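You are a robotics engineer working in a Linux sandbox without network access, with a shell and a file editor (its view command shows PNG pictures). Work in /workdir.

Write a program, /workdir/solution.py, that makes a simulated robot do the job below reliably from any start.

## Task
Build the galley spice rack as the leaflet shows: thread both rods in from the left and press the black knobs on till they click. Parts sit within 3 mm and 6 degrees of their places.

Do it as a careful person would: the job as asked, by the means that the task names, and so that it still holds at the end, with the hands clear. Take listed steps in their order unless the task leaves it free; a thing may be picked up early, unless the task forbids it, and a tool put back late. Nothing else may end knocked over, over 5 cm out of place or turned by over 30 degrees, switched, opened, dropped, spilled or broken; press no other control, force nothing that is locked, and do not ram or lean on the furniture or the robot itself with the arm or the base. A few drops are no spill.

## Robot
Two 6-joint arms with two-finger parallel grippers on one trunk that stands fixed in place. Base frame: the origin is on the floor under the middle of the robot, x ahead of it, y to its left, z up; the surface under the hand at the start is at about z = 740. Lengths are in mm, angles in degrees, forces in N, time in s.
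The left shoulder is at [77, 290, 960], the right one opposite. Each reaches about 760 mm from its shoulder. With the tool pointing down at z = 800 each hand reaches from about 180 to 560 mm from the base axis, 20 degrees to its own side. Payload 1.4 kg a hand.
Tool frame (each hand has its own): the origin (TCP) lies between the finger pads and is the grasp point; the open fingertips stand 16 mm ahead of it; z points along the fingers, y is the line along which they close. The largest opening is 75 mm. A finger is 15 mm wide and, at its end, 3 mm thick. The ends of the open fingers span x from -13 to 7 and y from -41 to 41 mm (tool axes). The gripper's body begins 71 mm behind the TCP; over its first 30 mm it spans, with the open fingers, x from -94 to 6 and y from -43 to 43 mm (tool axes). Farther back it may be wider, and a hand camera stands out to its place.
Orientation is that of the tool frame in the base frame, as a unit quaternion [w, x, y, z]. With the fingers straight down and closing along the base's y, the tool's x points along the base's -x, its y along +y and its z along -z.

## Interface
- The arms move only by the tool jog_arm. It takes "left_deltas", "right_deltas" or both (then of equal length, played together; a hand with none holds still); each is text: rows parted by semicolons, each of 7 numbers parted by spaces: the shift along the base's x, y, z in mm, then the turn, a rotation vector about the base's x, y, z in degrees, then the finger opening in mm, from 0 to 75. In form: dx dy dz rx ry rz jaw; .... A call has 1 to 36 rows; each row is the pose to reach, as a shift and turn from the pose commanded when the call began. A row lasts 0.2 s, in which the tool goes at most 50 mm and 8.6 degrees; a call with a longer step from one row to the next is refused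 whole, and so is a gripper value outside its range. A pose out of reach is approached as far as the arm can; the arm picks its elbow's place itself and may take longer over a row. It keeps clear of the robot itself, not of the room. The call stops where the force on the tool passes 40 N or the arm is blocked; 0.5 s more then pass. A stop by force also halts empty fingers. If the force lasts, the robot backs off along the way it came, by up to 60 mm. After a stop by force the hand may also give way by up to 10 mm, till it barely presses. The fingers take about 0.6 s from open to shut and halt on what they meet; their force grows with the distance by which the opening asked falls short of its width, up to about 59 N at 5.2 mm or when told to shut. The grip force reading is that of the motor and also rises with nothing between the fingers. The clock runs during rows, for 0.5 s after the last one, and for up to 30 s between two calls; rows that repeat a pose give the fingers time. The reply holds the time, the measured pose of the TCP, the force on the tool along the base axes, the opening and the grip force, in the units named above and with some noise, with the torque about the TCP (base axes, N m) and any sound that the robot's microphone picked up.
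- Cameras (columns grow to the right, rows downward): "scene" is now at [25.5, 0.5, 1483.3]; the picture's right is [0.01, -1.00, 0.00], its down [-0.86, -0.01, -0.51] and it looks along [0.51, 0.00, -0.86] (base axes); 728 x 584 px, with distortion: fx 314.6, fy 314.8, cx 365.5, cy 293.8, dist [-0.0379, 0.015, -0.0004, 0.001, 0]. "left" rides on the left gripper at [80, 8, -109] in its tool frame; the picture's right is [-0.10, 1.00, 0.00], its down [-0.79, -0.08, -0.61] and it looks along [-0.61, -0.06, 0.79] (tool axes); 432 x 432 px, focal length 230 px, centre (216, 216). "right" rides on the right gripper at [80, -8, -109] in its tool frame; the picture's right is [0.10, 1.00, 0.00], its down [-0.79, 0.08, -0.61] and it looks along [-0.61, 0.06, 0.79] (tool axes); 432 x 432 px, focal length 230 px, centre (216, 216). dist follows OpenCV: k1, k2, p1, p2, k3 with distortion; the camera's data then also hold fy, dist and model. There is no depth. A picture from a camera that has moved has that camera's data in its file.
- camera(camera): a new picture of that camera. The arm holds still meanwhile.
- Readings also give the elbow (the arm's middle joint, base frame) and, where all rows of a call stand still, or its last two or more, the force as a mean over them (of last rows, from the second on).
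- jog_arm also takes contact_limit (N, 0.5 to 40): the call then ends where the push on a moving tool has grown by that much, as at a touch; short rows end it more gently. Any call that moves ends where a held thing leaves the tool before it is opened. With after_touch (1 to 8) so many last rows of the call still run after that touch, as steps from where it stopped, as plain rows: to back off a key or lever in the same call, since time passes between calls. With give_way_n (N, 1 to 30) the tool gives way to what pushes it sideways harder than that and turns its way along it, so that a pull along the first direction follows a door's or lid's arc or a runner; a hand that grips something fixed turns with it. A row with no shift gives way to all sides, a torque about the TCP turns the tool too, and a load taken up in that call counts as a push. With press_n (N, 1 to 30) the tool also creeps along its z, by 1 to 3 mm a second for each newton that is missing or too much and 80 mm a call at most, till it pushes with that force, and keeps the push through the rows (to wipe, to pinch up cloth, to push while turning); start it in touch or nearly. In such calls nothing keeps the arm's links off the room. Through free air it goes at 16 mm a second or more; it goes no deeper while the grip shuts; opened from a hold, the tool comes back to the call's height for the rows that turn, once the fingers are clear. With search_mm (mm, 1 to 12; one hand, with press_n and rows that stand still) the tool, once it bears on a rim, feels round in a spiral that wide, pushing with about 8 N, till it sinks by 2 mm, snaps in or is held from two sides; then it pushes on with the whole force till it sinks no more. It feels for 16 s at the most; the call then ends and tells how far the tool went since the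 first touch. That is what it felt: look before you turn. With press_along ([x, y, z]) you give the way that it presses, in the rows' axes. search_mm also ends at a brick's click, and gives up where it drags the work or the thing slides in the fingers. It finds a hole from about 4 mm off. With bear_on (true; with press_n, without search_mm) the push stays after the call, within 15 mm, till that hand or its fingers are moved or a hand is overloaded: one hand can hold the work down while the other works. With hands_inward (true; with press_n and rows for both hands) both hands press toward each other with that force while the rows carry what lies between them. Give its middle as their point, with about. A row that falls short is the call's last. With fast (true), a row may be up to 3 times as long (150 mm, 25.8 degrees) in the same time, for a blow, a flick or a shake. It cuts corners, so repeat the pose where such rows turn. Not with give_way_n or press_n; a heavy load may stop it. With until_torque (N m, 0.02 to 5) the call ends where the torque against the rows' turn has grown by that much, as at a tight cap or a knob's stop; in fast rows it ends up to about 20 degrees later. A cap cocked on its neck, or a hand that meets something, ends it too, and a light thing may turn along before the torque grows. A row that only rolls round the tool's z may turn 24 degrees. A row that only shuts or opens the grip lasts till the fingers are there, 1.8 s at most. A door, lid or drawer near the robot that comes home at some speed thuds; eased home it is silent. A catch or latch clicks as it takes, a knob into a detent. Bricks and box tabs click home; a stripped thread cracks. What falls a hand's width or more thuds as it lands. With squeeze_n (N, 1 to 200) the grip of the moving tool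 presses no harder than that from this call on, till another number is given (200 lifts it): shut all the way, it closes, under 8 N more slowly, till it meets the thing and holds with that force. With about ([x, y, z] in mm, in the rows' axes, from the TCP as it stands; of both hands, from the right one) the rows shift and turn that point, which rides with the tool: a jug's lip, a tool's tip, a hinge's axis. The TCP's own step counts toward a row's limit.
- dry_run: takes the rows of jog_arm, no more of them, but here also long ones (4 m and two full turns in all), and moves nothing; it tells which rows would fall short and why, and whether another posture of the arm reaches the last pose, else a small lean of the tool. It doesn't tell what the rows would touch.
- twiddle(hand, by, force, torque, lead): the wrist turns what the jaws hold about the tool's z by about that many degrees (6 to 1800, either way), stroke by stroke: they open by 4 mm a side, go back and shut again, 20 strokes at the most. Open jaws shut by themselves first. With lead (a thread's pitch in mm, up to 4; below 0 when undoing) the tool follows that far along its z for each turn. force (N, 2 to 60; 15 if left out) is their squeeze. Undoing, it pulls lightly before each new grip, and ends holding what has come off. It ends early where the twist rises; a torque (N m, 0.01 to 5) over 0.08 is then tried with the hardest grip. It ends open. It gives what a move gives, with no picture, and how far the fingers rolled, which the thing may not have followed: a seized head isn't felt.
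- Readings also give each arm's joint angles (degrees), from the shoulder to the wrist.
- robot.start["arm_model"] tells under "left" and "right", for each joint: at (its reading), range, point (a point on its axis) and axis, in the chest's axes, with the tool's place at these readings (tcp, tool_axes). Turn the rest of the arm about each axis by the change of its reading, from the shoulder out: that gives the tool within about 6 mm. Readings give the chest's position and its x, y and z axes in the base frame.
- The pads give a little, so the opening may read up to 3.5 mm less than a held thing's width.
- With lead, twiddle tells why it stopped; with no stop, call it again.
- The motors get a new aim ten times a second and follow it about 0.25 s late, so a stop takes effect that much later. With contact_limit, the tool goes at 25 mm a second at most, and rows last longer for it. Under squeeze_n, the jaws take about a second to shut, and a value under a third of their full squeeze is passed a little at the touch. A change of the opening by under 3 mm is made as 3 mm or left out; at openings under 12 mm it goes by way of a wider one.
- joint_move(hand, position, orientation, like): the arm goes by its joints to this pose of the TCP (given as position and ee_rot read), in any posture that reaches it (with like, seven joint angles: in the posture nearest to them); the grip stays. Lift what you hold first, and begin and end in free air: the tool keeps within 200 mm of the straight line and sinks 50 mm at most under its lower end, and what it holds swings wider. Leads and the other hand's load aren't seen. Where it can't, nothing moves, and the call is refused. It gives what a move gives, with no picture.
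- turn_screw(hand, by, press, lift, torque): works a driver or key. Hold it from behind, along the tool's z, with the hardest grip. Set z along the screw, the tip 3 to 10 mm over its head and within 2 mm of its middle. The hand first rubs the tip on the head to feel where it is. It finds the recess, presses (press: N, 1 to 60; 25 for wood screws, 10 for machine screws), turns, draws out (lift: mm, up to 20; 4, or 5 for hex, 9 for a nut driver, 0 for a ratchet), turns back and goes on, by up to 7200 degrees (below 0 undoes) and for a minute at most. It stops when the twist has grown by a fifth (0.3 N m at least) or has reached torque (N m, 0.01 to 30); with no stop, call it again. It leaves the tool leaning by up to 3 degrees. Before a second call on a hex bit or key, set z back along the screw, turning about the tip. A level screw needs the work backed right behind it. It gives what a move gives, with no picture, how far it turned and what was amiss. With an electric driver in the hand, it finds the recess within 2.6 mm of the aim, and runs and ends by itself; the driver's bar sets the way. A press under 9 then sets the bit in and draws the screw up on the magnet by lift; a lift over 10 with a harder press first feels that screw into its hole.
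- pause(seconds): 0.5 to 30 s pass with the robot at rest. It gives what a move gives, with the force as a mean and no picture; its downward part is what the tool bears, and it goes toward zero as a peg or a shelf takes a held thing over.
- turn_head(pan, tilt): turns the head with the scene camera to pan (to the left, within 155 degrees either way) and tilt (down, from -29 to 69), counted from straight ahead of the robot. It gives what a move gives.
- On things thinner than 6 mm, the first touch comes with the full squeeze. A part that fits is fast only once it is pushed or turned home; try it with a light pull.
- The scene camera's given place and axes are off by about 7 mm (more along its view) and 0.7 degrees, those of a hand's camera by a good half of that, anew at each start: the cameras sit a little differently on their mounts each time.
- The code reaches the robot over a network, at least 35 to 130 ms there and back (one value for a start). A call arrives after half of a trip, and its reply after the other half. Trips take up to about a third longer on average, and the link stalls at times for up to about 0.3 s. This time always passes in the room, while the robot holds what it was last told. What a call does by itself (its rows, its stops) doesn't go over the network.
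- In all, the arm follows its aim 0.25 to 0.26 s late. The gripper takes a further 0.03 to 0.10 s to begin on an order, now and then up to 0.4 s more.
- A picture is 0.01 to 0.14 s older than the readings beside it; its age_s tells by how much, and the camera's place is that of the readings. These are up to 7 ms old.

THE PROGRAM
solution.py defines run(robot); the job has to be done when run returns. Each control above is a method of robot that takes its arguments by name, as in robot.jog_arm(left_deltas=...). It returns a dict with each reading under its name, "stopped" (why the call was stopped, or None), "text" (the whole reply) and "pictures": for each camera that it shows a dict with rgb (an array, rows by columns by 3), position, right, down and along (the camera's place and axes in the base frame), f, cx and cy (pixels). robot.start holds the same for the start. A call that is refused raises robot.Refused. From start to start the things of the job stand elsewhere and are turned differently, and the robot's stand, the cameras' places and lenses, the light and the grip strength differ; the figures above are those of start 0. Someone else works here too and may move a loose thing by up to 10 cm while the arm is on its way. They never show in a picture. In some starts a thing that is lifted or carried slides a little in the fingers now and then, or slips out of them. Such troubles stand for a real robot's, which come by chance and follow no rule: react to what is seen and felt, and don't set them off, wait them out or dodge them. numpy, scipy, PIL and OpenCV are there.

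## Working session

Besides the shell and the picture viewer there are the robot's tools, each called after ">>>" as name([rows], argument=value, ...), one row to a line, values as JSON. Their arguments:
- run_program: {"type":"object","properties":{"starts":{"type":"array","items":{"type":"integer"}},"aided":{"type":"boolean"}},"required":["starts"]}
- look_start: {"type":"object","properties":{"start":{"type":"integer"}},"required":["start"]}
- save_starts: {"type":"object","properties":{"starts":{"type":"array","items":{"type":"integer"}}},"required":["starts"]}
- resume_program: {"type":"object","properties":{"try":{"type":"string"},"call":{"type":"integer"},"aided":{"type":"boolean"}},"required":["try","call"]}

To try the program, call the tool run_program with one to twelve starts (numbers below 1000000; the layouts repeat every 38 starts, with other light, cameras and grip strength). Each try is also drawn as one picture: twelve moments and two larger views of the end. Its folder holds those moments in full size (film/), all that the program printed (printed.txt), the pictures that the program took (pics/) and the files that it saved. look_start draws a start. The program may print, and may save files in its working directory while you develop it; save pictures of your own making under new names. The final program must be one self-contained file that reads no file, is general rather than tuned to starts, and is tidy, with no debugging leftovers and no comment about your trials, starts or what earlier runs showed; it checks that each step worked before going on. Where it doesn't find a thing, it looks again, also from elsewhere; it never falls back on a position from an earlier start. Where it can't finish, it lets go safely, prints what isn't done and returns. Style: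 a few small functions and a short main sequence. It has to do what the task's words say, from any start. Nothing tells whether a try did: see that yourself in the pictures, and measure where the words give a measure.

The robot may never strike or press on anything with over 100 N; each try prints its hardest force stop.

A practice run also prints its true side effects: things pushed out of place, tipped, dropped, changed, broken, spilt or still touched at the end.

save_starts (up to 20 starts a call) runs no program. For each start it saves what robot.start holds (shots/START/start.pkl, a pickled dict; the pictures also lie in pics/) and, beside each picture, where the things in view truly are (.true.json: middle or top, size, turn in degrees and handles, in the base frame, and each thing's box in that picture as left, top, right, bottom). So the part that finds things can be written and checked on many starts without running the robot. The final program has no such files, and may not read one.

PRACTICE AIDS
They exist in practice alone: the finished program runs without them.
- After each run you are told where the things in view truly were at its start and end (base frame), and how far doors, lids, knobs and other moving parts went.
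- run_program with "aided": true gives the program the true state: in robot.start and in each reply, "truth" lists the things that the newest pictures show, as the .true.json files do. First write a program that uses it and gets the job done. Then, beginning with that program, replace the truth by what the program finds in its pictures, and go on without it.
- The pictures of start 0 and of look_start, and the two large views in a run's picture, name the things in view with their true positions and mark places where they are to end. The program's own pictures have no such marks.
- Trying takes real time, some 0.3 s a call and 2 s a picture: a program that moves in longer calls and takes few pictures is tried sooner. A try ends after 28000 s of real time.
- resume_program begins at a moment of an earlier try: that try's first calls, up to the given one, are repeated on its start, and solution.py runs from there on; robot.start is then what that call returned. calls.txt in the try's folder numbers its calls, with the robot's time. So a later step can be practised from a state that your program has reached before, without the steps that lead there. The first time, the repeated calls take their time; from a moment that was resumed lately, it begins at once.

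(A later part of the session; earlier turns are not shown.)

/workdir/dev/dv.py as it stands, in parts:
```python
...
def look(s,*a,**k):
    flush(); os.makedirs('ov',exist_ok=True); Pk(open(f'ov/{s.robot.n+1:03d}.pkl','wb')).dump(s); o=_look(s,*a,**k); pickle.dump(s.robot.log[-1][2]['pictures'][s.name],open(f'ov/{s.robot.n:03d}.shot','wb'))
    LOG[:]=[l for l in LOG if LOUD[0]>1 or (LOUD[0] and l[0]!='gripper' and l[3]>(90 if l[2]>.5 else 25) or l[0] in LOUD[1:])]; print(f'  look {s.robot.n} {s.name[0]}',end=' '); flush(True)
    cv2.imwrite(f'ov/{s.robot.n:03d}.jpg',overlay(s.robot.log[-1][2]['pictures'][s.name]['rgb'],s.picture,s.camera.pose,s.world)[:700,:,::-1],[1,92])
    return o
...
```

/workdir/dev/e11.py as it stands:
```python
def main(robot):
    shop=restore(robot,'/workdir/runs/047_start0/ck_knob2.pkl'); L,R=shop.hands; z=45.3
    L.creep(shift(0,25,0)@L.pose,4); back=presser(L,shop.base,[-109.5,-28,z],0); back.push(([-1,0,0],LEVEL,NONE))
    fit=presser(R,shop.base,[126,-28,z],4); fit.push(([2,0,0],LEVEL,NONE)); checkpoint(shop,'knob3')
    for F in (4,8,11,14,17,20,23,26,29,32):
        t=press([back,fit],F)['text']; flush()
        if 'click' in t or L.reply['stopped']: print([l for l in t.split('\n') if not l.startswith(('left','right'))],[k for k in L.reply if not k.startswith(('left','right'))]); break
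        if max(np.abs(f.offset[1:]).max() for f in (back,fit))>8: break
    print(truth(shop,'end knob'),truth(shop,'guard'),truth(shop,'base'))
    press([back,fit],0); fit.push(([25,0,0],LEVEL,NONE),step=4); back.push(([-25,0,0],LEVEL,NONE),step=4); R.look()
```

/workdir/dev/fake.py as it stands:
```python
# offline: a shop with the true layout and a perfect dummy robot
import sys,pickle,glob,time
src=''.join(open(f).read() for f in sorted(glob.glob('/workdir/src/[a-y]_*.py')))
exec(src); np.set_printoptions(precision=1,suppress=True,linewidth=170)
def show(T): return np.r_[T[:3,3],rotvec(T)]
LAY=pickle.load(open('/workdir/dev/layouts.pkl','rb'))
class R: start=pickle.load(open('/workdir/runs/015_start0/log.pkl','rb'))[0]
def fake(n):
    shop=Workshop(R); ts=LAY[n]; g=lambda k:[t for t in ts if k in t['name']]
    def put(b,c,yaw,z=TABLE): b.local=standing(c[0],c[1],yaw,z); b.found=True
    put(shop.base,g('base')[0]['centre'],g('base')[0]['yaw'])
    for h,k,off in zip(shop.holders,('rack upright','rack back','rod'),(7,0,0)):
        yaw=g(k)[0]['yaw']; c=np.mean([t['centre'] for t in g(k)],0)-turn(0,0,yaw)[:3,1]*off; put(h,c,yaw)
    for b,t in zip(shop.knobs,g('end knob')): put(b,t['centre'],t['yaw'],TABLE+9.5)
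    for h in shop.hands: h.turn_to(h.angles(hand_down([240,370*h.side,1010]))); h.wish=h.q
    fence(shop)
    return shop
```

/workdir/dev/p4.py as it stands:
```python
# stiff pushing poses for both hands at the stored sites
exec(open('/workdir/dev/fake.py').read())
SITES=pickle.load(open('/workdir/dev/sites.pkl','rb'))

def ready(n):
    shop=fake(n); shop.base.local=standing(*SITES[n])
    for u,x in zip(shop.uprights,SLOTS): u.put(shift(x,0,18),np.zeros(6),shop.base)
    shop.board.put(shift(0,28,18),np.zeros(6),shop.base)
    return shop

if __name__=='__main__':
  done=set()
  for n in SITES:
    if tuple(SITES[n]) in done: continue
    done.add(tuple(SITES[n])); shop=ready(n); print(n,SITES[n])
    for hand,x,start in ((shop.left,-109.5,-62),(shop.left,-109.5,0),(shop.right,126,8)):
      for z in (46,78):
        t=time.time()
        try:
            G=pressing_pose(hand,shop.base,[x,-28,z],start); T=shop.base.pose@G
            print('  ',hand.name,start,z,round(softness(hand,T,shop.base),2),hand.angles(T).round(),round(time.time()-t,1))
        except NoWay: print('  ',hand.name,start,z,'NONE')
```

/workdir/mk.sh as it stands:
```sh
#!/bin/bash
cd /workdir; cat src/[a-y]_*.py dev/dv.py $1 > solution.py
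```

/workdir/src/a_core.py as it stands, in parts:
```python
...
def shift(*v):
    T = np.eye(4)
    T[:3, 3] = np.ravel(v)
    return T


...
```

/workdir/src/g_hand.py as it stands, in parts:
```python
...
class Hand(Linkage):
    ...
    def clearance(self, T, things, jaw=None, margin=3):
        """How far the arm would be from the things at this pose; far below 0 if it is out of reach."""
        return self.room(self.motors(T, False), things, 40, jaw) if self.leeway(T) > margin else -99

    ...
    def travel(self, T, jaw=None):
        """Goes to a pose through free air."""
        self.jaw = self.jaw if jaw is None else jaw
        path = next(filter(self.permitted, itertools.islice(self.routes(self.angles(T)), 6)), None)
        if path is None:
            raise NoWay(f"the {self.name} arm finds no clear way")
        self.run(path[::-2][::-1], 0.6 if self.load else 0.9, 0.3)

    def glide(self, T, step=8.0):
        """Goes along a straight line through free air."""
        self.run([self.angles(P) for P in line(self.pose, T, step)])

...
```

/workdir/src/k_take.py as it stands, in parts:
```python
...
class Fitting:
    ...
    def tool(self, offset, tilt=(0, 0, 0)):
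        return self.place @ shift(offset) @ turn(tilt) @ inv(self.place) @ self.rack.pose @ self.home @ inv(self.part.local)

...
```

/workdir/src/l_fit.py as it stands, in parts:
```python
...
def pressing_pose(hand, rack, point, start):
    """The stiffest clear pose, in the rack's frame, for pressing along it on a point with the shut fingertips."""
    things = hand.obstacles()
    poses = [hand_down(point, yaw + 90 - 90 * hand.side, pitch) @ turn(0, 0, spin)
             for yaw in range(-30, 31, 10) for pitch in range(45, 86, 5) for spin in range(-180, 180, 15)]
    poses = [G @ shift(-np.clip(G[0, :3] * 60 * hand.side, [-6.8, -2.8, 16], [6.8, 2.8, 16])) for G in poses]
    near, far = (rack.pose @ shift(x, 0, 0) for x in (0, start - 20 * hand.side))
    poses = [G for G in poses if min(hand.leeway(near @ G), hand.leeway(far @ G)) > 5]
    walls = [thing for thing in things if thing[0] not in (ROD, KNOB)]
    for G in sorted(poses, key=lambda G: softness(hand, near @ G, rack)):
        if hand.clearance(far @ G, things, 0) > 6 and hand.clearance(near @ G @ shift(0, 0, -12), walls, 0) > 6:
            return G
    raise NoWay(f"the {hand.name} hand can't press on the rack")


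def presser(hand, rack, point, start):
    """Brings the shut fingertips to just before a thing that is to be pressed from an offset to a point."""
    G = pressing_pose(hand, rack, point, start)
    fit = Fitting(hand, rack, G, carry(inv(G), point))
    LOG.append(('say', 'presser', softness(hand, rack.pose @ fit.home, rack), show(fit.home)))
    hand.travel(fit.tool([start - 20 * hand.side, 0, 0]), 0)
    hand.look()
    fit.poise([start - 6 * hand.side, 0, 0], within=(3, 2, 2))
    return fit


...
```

```bash
cd /workdir; python3 - <<'E'
s=open('src/l_fit.py').read()
s=s.replace("things, 0) > 6 and hand.clearance(near @ G @ shift(0, 0, -12), walls, 0) > 6","things, 0) > 12 and hand.clearance(near @ G @ shift(0, 0, -12), walls, 0) > 6")
s=s.replace("    hand.travel(fit.tool([start - 20 * hand.side, 0, 0]), 0)\n    hand.look()\n","    hand.travel(fit.tool([start - 20 * hand.side, 0, 14]), 0)\n    hand.look()\n    hand.glide(fit.tool([start - 15 * hand.side, 0, 0]), 3)\n")
open('src/l_fit.py','w').write(s)
E
python3 dev/p4.py | awk '/NONE/{print} /^[0-9]/{printf "\n%s", $0} /^ /{printf " %s", $4}'; ./mk.sh dev/e11.py
```

```text
0 [280.   0. -90.] 3.05 1.95 3.05 1.95 2.99 1.94
2 [280.   0. 270.] 3.05 1.95 3.05 1.95 2.99 1.94
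4 [290. -60. 270.] 3.67 2.72 3.53 2.5 3.18 2.23
6 [ 280. -100.  -90.] 3.65 2.82 3.04 2.4 3.24 2.73
7 [290. -20. 270.] 3.15 2.07 3.15 2.07 3.03 2.02
9 [280. -20. -90.] 3.12 2.03 3.12 2.02 2.99 2.02
15 [ 260.  -100.   -82.5] 4.2 2.87 5.08 2.97 3.32 2.7
19 [270.   0. -90.] 3.01 2.2 3.26 2.21 2.95 1.9
26 [290. -60. -90.] 4.12 2.9 3.53 2.23 3.18 2.23
35 [ 280. -100.  270.] 3.92 2.82 3.21 2.74 3.24 2.73
```

>>> resume_program(try="047_start0", call=368, aided=true)

```text
start 0: the program ran to its end; ended at 997 s after 28 calls; force stops 0; side effects: none; picture: runs/052_start0/film.png
truly, at the start (base frame, mm): spice rack base middle [385.0, 5.0, 749.0], turned 62.0 degrees; rack upright middle [469.0, 289.0, 797.0], turned -104.0 degrees; rack upright middle [457.0, 239.0, 797.0], turned -104.0 degrees; rack upright middle [444.0, 188.0, 797.0], turned -104.0 degrees; rack back board middle [598.0, 96.0, 788.0], turned -89.0 degrees; guard rail rod middle [559.0, -191.0, 761.0], turned -72.0 degrees; guard rail rod middle [605.0, -177.0, 761.0], turned -72.0 degrees; rail end knob middle [353.0, -186.0, 750.0], turned 58.0 degrees; rail end knob middle [393.0, -256.0, 750.0], turned 80.0 degrees; upright holder middle [450.0, 241.0, 751.0], turned -104.0 degrees; rail rest middle [581.0, -182.0, 751.0], turned -72.0 degrees; back board holder middle [598.0, 96.0, 752.0], turned -89.0 degrees; power outlet middle [515.0, 380.0, 760.0], turned -90.0 degrees; battery gauge middle [430.0, 440.0, 759.0], turned -90.0 degrees; charging outlet middle [515.0, 450.0, 760.0], turned -90.0 degrees; dimmer knob middle [590.0, 380.0, 750.0], turned -90.0 degrees
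truly, at the end (base frame, mm): spice rack base middle [266.0, -13.0, 749.0], turned -93.0 degrees; rack upright middle [272.0, 85.0, 793.0], turned -93.0 degrees; rack upright middle [267.0, -14.0, 793.0], turned -93.0 degrees; rack upright middle [261.0, -113.0, 792.0], turned -94.0 degrees; rack back board middle [295.0, -16.0, 801.0], turned -93.0 degrees; guard rail rod middle [238.0, -16.0, 785.0], turned 177.0 degrees; guard rail rod middle [238.0, -16.0, 817.0], turned 177.0 degrees; rail end knob middle [353.0, -186.0, 750.0], turned 58.0 degrees; rail end knob middle [232.0, -129.0, 785.0], turned 175.0 degrees; upright holder middle [449.0, 241.0, 751.0], turned -105.0 degrees; rail rest middle [581.0, -181.0, 751.0], turned -72.0 degrees; power outlet middle [515.0, 380.0, 760.0], turned -90.0 degrees; back board holder middle [607.0, 98.0, 752.0], turned -82.0 degrees; charging outlet middle [515.0, 450.0, 760.0], turned -90.0 degrees; dimmer knob middle [590.0, 380.0, 750.0], turned -90.0 degrees
[presser 3.05 [-126.36  -27.87   50.38  158.81  -13.89   74.05]]
  look 372 l back boar:0.85/136/0.9 upright:0.87/103/0.4 base:0.69/94/0.4 rod:0.36/70/0.2
[at [-1.  -0.8  0.1] [-0.1  0.  -0.3]] [presser 2.99 [ 142.63  -28.     50.38   -0.   -130.     -0.  ]]
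  look 378 r upright:0.77/121/1.2 back boar:0.65/113/0.2 base:0.76/94/0.4 knob:0.40/48/1.9 rod:0.29/42/0.5
[at [ 2.4 -0.5  0.6] [ 0.  -0.   0.1]]
== knob3 at call 381 t=972.0 cpu=4
[press 4 [0.4 2.  0.5] [ 1.8 -0.5  0.8] [0.6 5.4 0.5] [ 0.5 -3.7 -1.9]]
[press 8 [ 1.3  2.1 -0.3] [ 1.4 -0.8  0.9] [-1.   8.9  2.3] [-0.2 -5.3 -0.3]]
[press 11 [ 1.3 -1.4 -0.5] [ 1.1 -0.8  1. ] [ 0.9 10.8  0.6] [-0.8 -9.2  0.7]]
[press 14 [ 1.6 -1.5 -1. ] [0.8 0.3 1. ] [-0.1 15.  -0.9] [  0.3 -14.7   0.6]]
[press 17 [ 1.8 -0.4 -0.7] [0.2 3.3 0.5] [-2.  15.5  1.2] [  0.9 -14.7   0.1]]
[press 20 [ 2.3 -0.2 -0.7] [-0.4  5.8  0.2] [-0.4 17.2  0. ] [ -2.5 -13.6   2.5]]
[press 23 [ 2.9 -0.8 -0.5] [-0.3  3.4  0.3] [-0.3 19.2  0.7] [  1.  -16.6  -4.7]]
[press 26 [14.  -3.3  7.7] [-10.6  -6.4   9.3] [-0.2 12.2 -0.6] [  2.7 -10.   -1.3]]
[([353.0, -186.0, 750.0], 58.0, 90), ([231.0, -130.0, 786.0], 173.0, 91)] [([238.0, -16.0, 786.0], 177.0, 90), ([238.0, -16.0, 817.0], 177.0, 90)] [([266.0, -13.0, 749.0], -93.0, 0)]
[press 0 [13.1 -0.1 -0.4] [-8.8 -0.  -1.1] [-1.   3.3  1.3] [ 1.6 -4.8 -2.9]] [at [24.5 -0.6  0.6] [ 0.2  0.1 -0.4]] [at [-22.4   1.2  -0. ] [-0.   0.2 -0.1]]
  look 396 r [nudged 0 999 base 0.17 0.65 [ 15.66 -10.58   0.03  -0.18  -0.11  -3.12]] upright:0.85/135/0.7 back boar:0.66/112/1.1 knob:0.49/49/2.4 rod:0.26/40/0.7
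```

```bash
cd /workdir && ls && wc -l src/*.py dev/*.py
```

```text
dev
mk.sh
old
pics
runs
shots
solution.py
src
start0
tab.py
   159 src/a_core.py
   160 src/b_shapes.py
   160 src/c_look.py
   150 src/d_belief.py
    79 src/e_match.py
   133 src/f_world.py
   309 src/g_hand.py
   131 src/h_survey.py
    81 src/i_base.py
   114 src/j_plan.py
   124 src/k_take.py
   188 src/l_fit.py
    63 dev/ba.py
    57 dev/cal.py
    10 dev/crop.py
    78 dev/dv.py
     7 dev/e1.py
    22 dev/e10.py
    10 dev/e11.py
    18 dev/e12.py
     3 dev/e2.py
    15 dev/e3.py
     5 dev/e4.py
    16 dev/e5.py
    29 dev/e6.py
     8 dev/e7.py
     5 dev/e8.py
     8 dev/e9.py
    27 dev/ex1.py
    36 dev/ex2.py
    20 dev/ex3.py
    37 dev/ex4.py
    37 dev/exlib.py
    17 dev/fake.py
    14 dev/grid.py
    37 dev/kcal.py
    30 dev/kcal2.py
    29 dev/kin.py
    19 dev/ld.py
    17 dev/lk.py
    12 dev/mont.py
    46 dev/off.py
    12 dev/ov.py
    25 dev/p1.py
    19 dev/p2.py
    10 dev/p3.py
    22 dev/p4.py
    50 dev/par.py
    27 dev/plotlay.py
    18 dev/t1.py
    30 dev/t2.py
    10 dev/tr.py
  2743 total
```

```bash
cd /workdir && cat src/a_core.py src/b_shapes.py
```

```text
"""Builds the galley spice rack: base, three uprights, back board, two rods, two knobs."""
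import collections
import contextlib
import functools
import itertools

import cv2
import numpy as np
from scipy.linalg import block_diag
from scipy.ndimage import minimum_filter
from scipy.spatial import ConvexHull, cKDTree
from scipy.spatial.transform import Rotation

TABLE = 740.0
EX, EY, EZ = np.eye(3)


class Trouble(Exception):
    """A step did not work out."""


class NoWay(Trouble):
    """An arm can't get to a pose."""


class Lost(Trouble):
    """A thing is not where it was thought to be."""

    def __init__(self, body):
        super().__init__(f"the {body.name} is not where it was")
        self.body = body


# ---------------------------------------------------------------- poses (4 x 4, mm, degrees)

def unit(v):
    return np.asarray(v, float) / (np.linalg.norm(v, axis=-1, keepdims=True) + 1e-12)


def shift(*v):
    T = np.eye(4)
    T[:3, 3] = np.ravel(v)
    return T


def turn(*v):
    T = np.eye(4)
    T[:3, :3] = cv2.Rodrigues(np.radians(np.ravel(v).astype(float)))[0]
    return T


def frame(x, y, z, origin):
    T = np.eye(4)
    T[:3] = np.column_stack([x, y, z, origin])
    return T


def inv(T):
    out = np.eye(4)
    out[:3, :3] = T[:3, :3].T
    out[:3, 3] = -T[:3, 3] @ T[:3, :3]
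    return out


def carry(T, points):
    return np.asarray(points, float) @ T[:3, :3].T + T[:3, 3]


def rotvec(T):
    return np.degrees(Rotation.from_matrix(T[:3, :3]).as_rotvec())


def nudge(step):
    return shift(step[:3]) @ turn(step[3:])


def step_of(T):
    return np.r_[T[:3, 3], rotvec(T)]


def twists(T):
    """Shifts along and turns about the axes of a frame, as motions about the base's origin (6 x 6)."""
    R = T[:3, :3]
    return np.block([[R, np.cross(T[:3, 3], R.T).T * np.pi / 180], [np.zeros((3, 3)), R]])


def gap(A, B):
    """Shift and turn, in base axes, that lead from pose A to pose B."""
    return np.r_[B[:3, 3] - A[:3, 3], rotvec(B[:3, :3] @ A[:3, :3].T)]


def moved(T, step):
    """The pose after a shift and a turn about its own origin, both in base axes."""
    out = turn(step[3:6]) @ T
    out[:3, 3] = T[:3, 3] + step[:3]
    return out


def heading(T):
    return np.degrees(np.arctan2(T[1, 0], T[0, 0]))


def wrap(angle):
    return (angle + 180) % 360 - 180


def standing(x, y, yaw, z=TABLE):
    return shift(x, y, z) @ turn(0, 0, yaw)


def hand_down(point, yaw=0.0, pitch=0.0, roll=0.0):
    """Tool pose with the fingers down; pitch leans them away from the camera's side."""
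    return shift(point) @ turn(0, 0, yaw) @ turn(0, -pitch, 0) @ turn(roll, 0, 0) @ turn(0, 180, 0)


# ---------------------------------------------------------------- kinematics

SIDES = {"left": 1, "right": -1}
LINKS = np.array([[0, 0, 0], [20, 0, 0], [0, 0, 264], [245, 0, 60], [74, 0, 0], [0, 0, 0]], float)
AXES = np.array([EZ, EY, EY, EY, EZ, EX])
FLANGE = frame(-EZ, EY, EX, [166.3, 0, -44])
LOWEST = np.array([-120, -88, -62, -88, -88, -118])
HIGHEST = np.array([120, 118, 85, 88, 88, 118])
MASSES = np.array([0, 1.5, 1.0, 0.45, 0.4, 0.75])
CENTRES = np.array([[0, 0, 0], [0, 0, 132], [122, 0, 30], [50, 0, 20], [20, 0, 0], [80, 0, -15]])


def chain(side, q):
    """Frames of the six joints, then of the tool."""
    T, frames = shift(60, 300 * side, 960), []
    for link, axis, angle in zip(LINKS, AXES, q):
        T = T @ shift(link) @ turn(axis * angle)
        frames.append(T)
    return frames + [T @ FLANGE]


def joints_for(side, T):
    """Joint angles for a tool pose, or None where it is beyond the arm's length."""
    wrist = T @ inv(FLANGE)
    x, y, z = wrist[:3, 3] - [60, 300 * side, 960]
    swing = np.arctan2(y, x)
    M = (turn(0, 0, -np.degrees(swing)) @ wrist)[:3, :3]
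    slope = np.arctan2(-M[2, 0], M[0, 0])
    out, up = np.hypot(x, y) - 20 - 74 * np.cos(slope), z + 74 * np.sin(slope)
    span, fore = np.hypot(out, up), np.hypot(245, 60)
    if not 20 < span < 264 + fore:
        return None
    shoulder = np.arctan2(out, up) - np.arccos((264 ** 2 + span ** 2 - fore ** 2) / (528 * span))
    forearm = np.arctan2(264 * np.cos(shoulder) - up, out - 264 * np.sin(shoulder)) + np.arctan2(60, 245)
    return wrap(np.degrees([swing, shoulder, forearm - shoulder, slope - forearm,
                            np.arcsin(np.clip(M[1, 0], -1, 1)), np.arctan2(-M[1, 2], M[1, 1])]))


def weight_torques(frames):
    """What the arm's own weight puts on each joint, in N m."""
    frames = np.array(frames[:6])
    moments = np.einsum("kij,kj->ki", frames, np.c_[CENTRES, np.ones(6)])[:, :3] * MASSES[:, None]
    levers = moments[::-1].cumsum(0)[::-1] - frames[:, :3, 3] * MASSES[::-1].cumsum()[::-1, None]
    return (np.cross(levers, -9.81e-3 * EZ) * np.einsum("kij,kj->ki", frames[:, :3, :3], AXES)).sum(1)


# ---------------------------------------------------------------- shapes of the parts

ALONG_X = frame(EY, EZ, EX, [0, 0, 0])
ALONG_Y = frame(EX, EZ, -EY, [0, 0, 0])
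SLOTS = (-100, 0, 100)


def oblong(u0, u1, v0, v1):
    return [(u0, v0), (u1, v0), (u1, v1), (u0, v1)]


def ring(radius, u=0.0, v=0.0, n=24):
    a = (np.arange(n) + 0.5) * 2 * np.pi / n
    return np.c_[u + radius * np.cos(a), v + radius * np.sin(a)]


def raised(outline, level, T=np.eye(4)):
    return carry(T, np.c_[outline, np.full(len(outline), level)])


def spanned(corners):
    """Points on the lines between the corners of a block."""
    return np.vstack([np.linspace(a, b, 6)[1:-1] for a, b in itertools.combinations(corners, 2)])


class Shape:
    """Sample points on a thing's edges, and convex blocks that fill it."""

    def __init__(self, stuff, spacing=3.0):
        self.stuff, self.spacing = stuff, spacing
        self.rows, self.blocks = [], []

    def edge(self, a, b, face1, face2, smooth=False):
        length = np.linalg.norm(b - a)
        n = max(1, int(round(length / self.spacing)))
        for k in range(n):
            self.rows.append([*(a + (b - a) * (k + 0.5) / n), *unit(b - a), *face1, *face2, length / n, smooth])

    def loft(self, low, high, axis, ends, sides):
        """The edges of a solid between two outlines (anticlockwise; clockwise for a hole)."""
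        faces = unit(np.cross(np.roll(low, -1, 0) - low, high - low))
        for k, face in enumerate(faces):
            after = (k + 1) % len(faces)
            if ends[0]:
                self.edge(low[k], low[after], -axis, face)
            if ends[1]:
                self.edge(high[k], high[after], axis, face)
            if sides:
                self.edge(low[k], high[k], faces[k - 1], face, sides == "smooth")
        return self

    def prism(self, outline, lo, hi, T=np.eye(4), ends=(1, 1), sides="sharp", pieces=None):
        for piece in [outline] if pieces is None else pieces:
            self.block(np.r_[raised(piece, lo, T), raised(piece, hi, T)])
        return self.loft(raised(outline, lo, T), raised(outline, hi, T), T[:3, 2], ends, sides)

    def hole(self, outline, lo, hi, T=np.eye(4), ends=(1, 1)):
        return self.prism(outline[::-1], lo, hi, T, ends, sides=None, pieces=[])

    def block(self, corners):
        hull = ConvexHull(corners)
        self.blocks.append((np.unique(hull.equations.round(5), axis=0), hull.points[hull.vertices]))
        return self

    def box(self, *ranges):
        return self.block(list(itertools.product(*ranges)))

    def done(self):
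        rows = np.array(self.rows).reshape(-1, 14)
        self.points, self.tangents, self.face1, self.face2 = (rows[:, k:k + 3] for k in (0, 3, 6, 9))
        self.lengths, self.smooth = rows[:, 12], rows[:, 13] > 0
        self.corners = np.vstack([corners for _, corners in self.blocks])
        self.low, self.high = self.corners.min(0), self.corners.max(0)
        self.middle = (self.low + self.high) / 2
        self.probes = np.vstack([self.corners, self.points[::3]] + [spanned(c) for _, c in self.blocks if not self.rows])
        return self


def base_shape():
    """x along it, y toward its back, origin under its middle."""
    shape = Shape("wood").prism(oblong(-118, 118, -44, 44), 0, 18)
    for x in SLOTS:
        shape.hole(oblong(x - 4.5, x + 4.5, -26, 14), 0, 18, ends=(0, 1))
    return shape.done()


def upright_shape():
    """Axes as the base's, origin at the height of its shoulders."""
    front = [(24.2, 82), (23, 85), (-29, 85), (-41, 73)]
    back = [(41, 0), (41, 85), (33, 85), (31.8, 82)]
    outline = [(-41, 0), (-26, 0), (-26, -16), (14, -16), (14, 0), *back, (31.8, 45), (24.2, 45), *front]
    pieces = [[(-41, 0), (24.2, 0), *front], oblong(0, 41, 0, 45), [(31.8, 0), *back], oblong(-26, 14, -16, 5)]
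    shape = Shape("wood").prism(outline, -4.5, 4.5, ALONG_X, pieces=pieces)
    for z in (28, 60):
        shape.hole(ring(5.5, -28, z, 16), -4.5, 4.5, ALONG_X)
    return shape.done()


def board_shape():
    notch = [(-7.1, 0), (-5.1, 4), (-5.1, 45), (5.1, 45), (5.1, 4), (7.1, 0)]
    outline = [(-118, 0), *[(x + u, v) for x in SLOTS for u, v in notch], (118, 0), (118, 85), (-118, 85)]
    tabs = [(-118, -105.1), (-94.9, -5.1), (5.1, 94.9), (105.1, 118)]
    pieces = [oblong(-118, 118, 45, 85)] + [oblong(a, b, 0, 85) for a, b in tabs]
    return Shape("wood").prism(outline, -3.5, 3.5, ALONG_Y, pieces=pieces).done()


def rod_shape():
    """x from the head to the tip, origin in its middle."""
    shape = Shape("steel").prism(ring(9), -113.5, -108.5, ALONG_X, sides="smooth")
    shape.prism(ring(4.8), -108.5, 102, ALONG_X, ends=(0, 1), sides="smooth")
    shape.prism(ring(2.8), 102, 111, ALONG_X, ends=(0, 0), sides="smooth")
    return shape.prism(ring(1.5, n=12), 111, 113.5, ALONG_X, ends=(0, 1), sides=None).done()


def knob_shape():
    """x out of its bore, origin in its middle."""
    shape = Shape("black", 2.0).prism(ring(10.1, n=8), -10, 10, ALONG_X)
    return shape.hole(ring(3.2, n=12), -10, 10, ALONG_X, ends=(0, 1)).done()


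def grooved(shape, half, height, grooves, floor, lo, hi):
    """Adds a bar along x with grooves (from y, to y) in its top."""
    top = [p for a, b in grooves[::-1] for p in ((b, height), (b, floor), (a, floor), (a, height))]
    walls = np.reshape([-half, *np.ravel(grooves), half], (-1, 2))
    pieces = [oblong(-half, half, 0, floor)] + [oblong(a, b, 0, height) for a, b in walls]
    return shape.prism([(-half, 0), (half, 0), (half, height), *top, (-half, height)], lo, hi, ALONG_X, pieces=pieces)


def rest_shape():
    shape = Shape("wood").prism(oblong(-15, 15, 0, 6), -65, 65, ALONG_X, ends=(0, 0))
    for x in (-70, 70):
        grooved(shape, 40, 22, [(-30, -18), (18, 30)], 16, x - 5, x + 5)
    return shape.done()


FINGER = [(-64, -60, 28), (-50, -48, 23.8), (-11, -25.8, 7.6), (16, -6.8, 2.8)]


@functools.lru_cache(None)
def gripper_shape(opening):
    """In tool axes. FINGER lists sections of a finger: z, x of its back edge, thickness."""
    shape = Shape("black", 2.0)
    for side in (-1, 1):
        cuts = [raised(oblong(x, 6.8, *sorted([side * opening / 2, side * (opening / 2 + t)])), z) for z, x, t in FINGER]
        for low, high in zip(cuts, cuts[1:]):
            shape.block(np.r_[low, high])
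        shape.loft(cuts[2], cuts[3], EZ, (0, 1), "sharp")
    half = max(48, opening / 2 + 30)
    return shape.box((-94, 9), (-half, half), (-101, -62)).box((-80, 5), (-38, 38), (-200, -101)).done()


BASE, UPRIGHT, BOARD, ROD, KNOB = base_shape(), upright_shape(), board_shape(), rod_shape(), knob_shape()
UPRIGHT_HOLDER = Shape("wood").prism(oblong(-75, 75, -30, 30), 0, 23).done()
BOARD_HOLDER = grooved(Shape("wood"), 25, 24, [(-4.5, 4.5)], 6, -80, 80).done()
ROD_REST = rest_shape()
CAMERA = Shape("black").box((-25, 25), (-25, 60), (-32, 4)).done()
WRIST = Shape("black").box((-35, 105), (-38, 38), (-38, 45)).box((38, 110), (-35, 35), (0, 102)).done()
FOREARM = Shape("black").box((0, 250), (-38, 38), (10, 95)).done()
```

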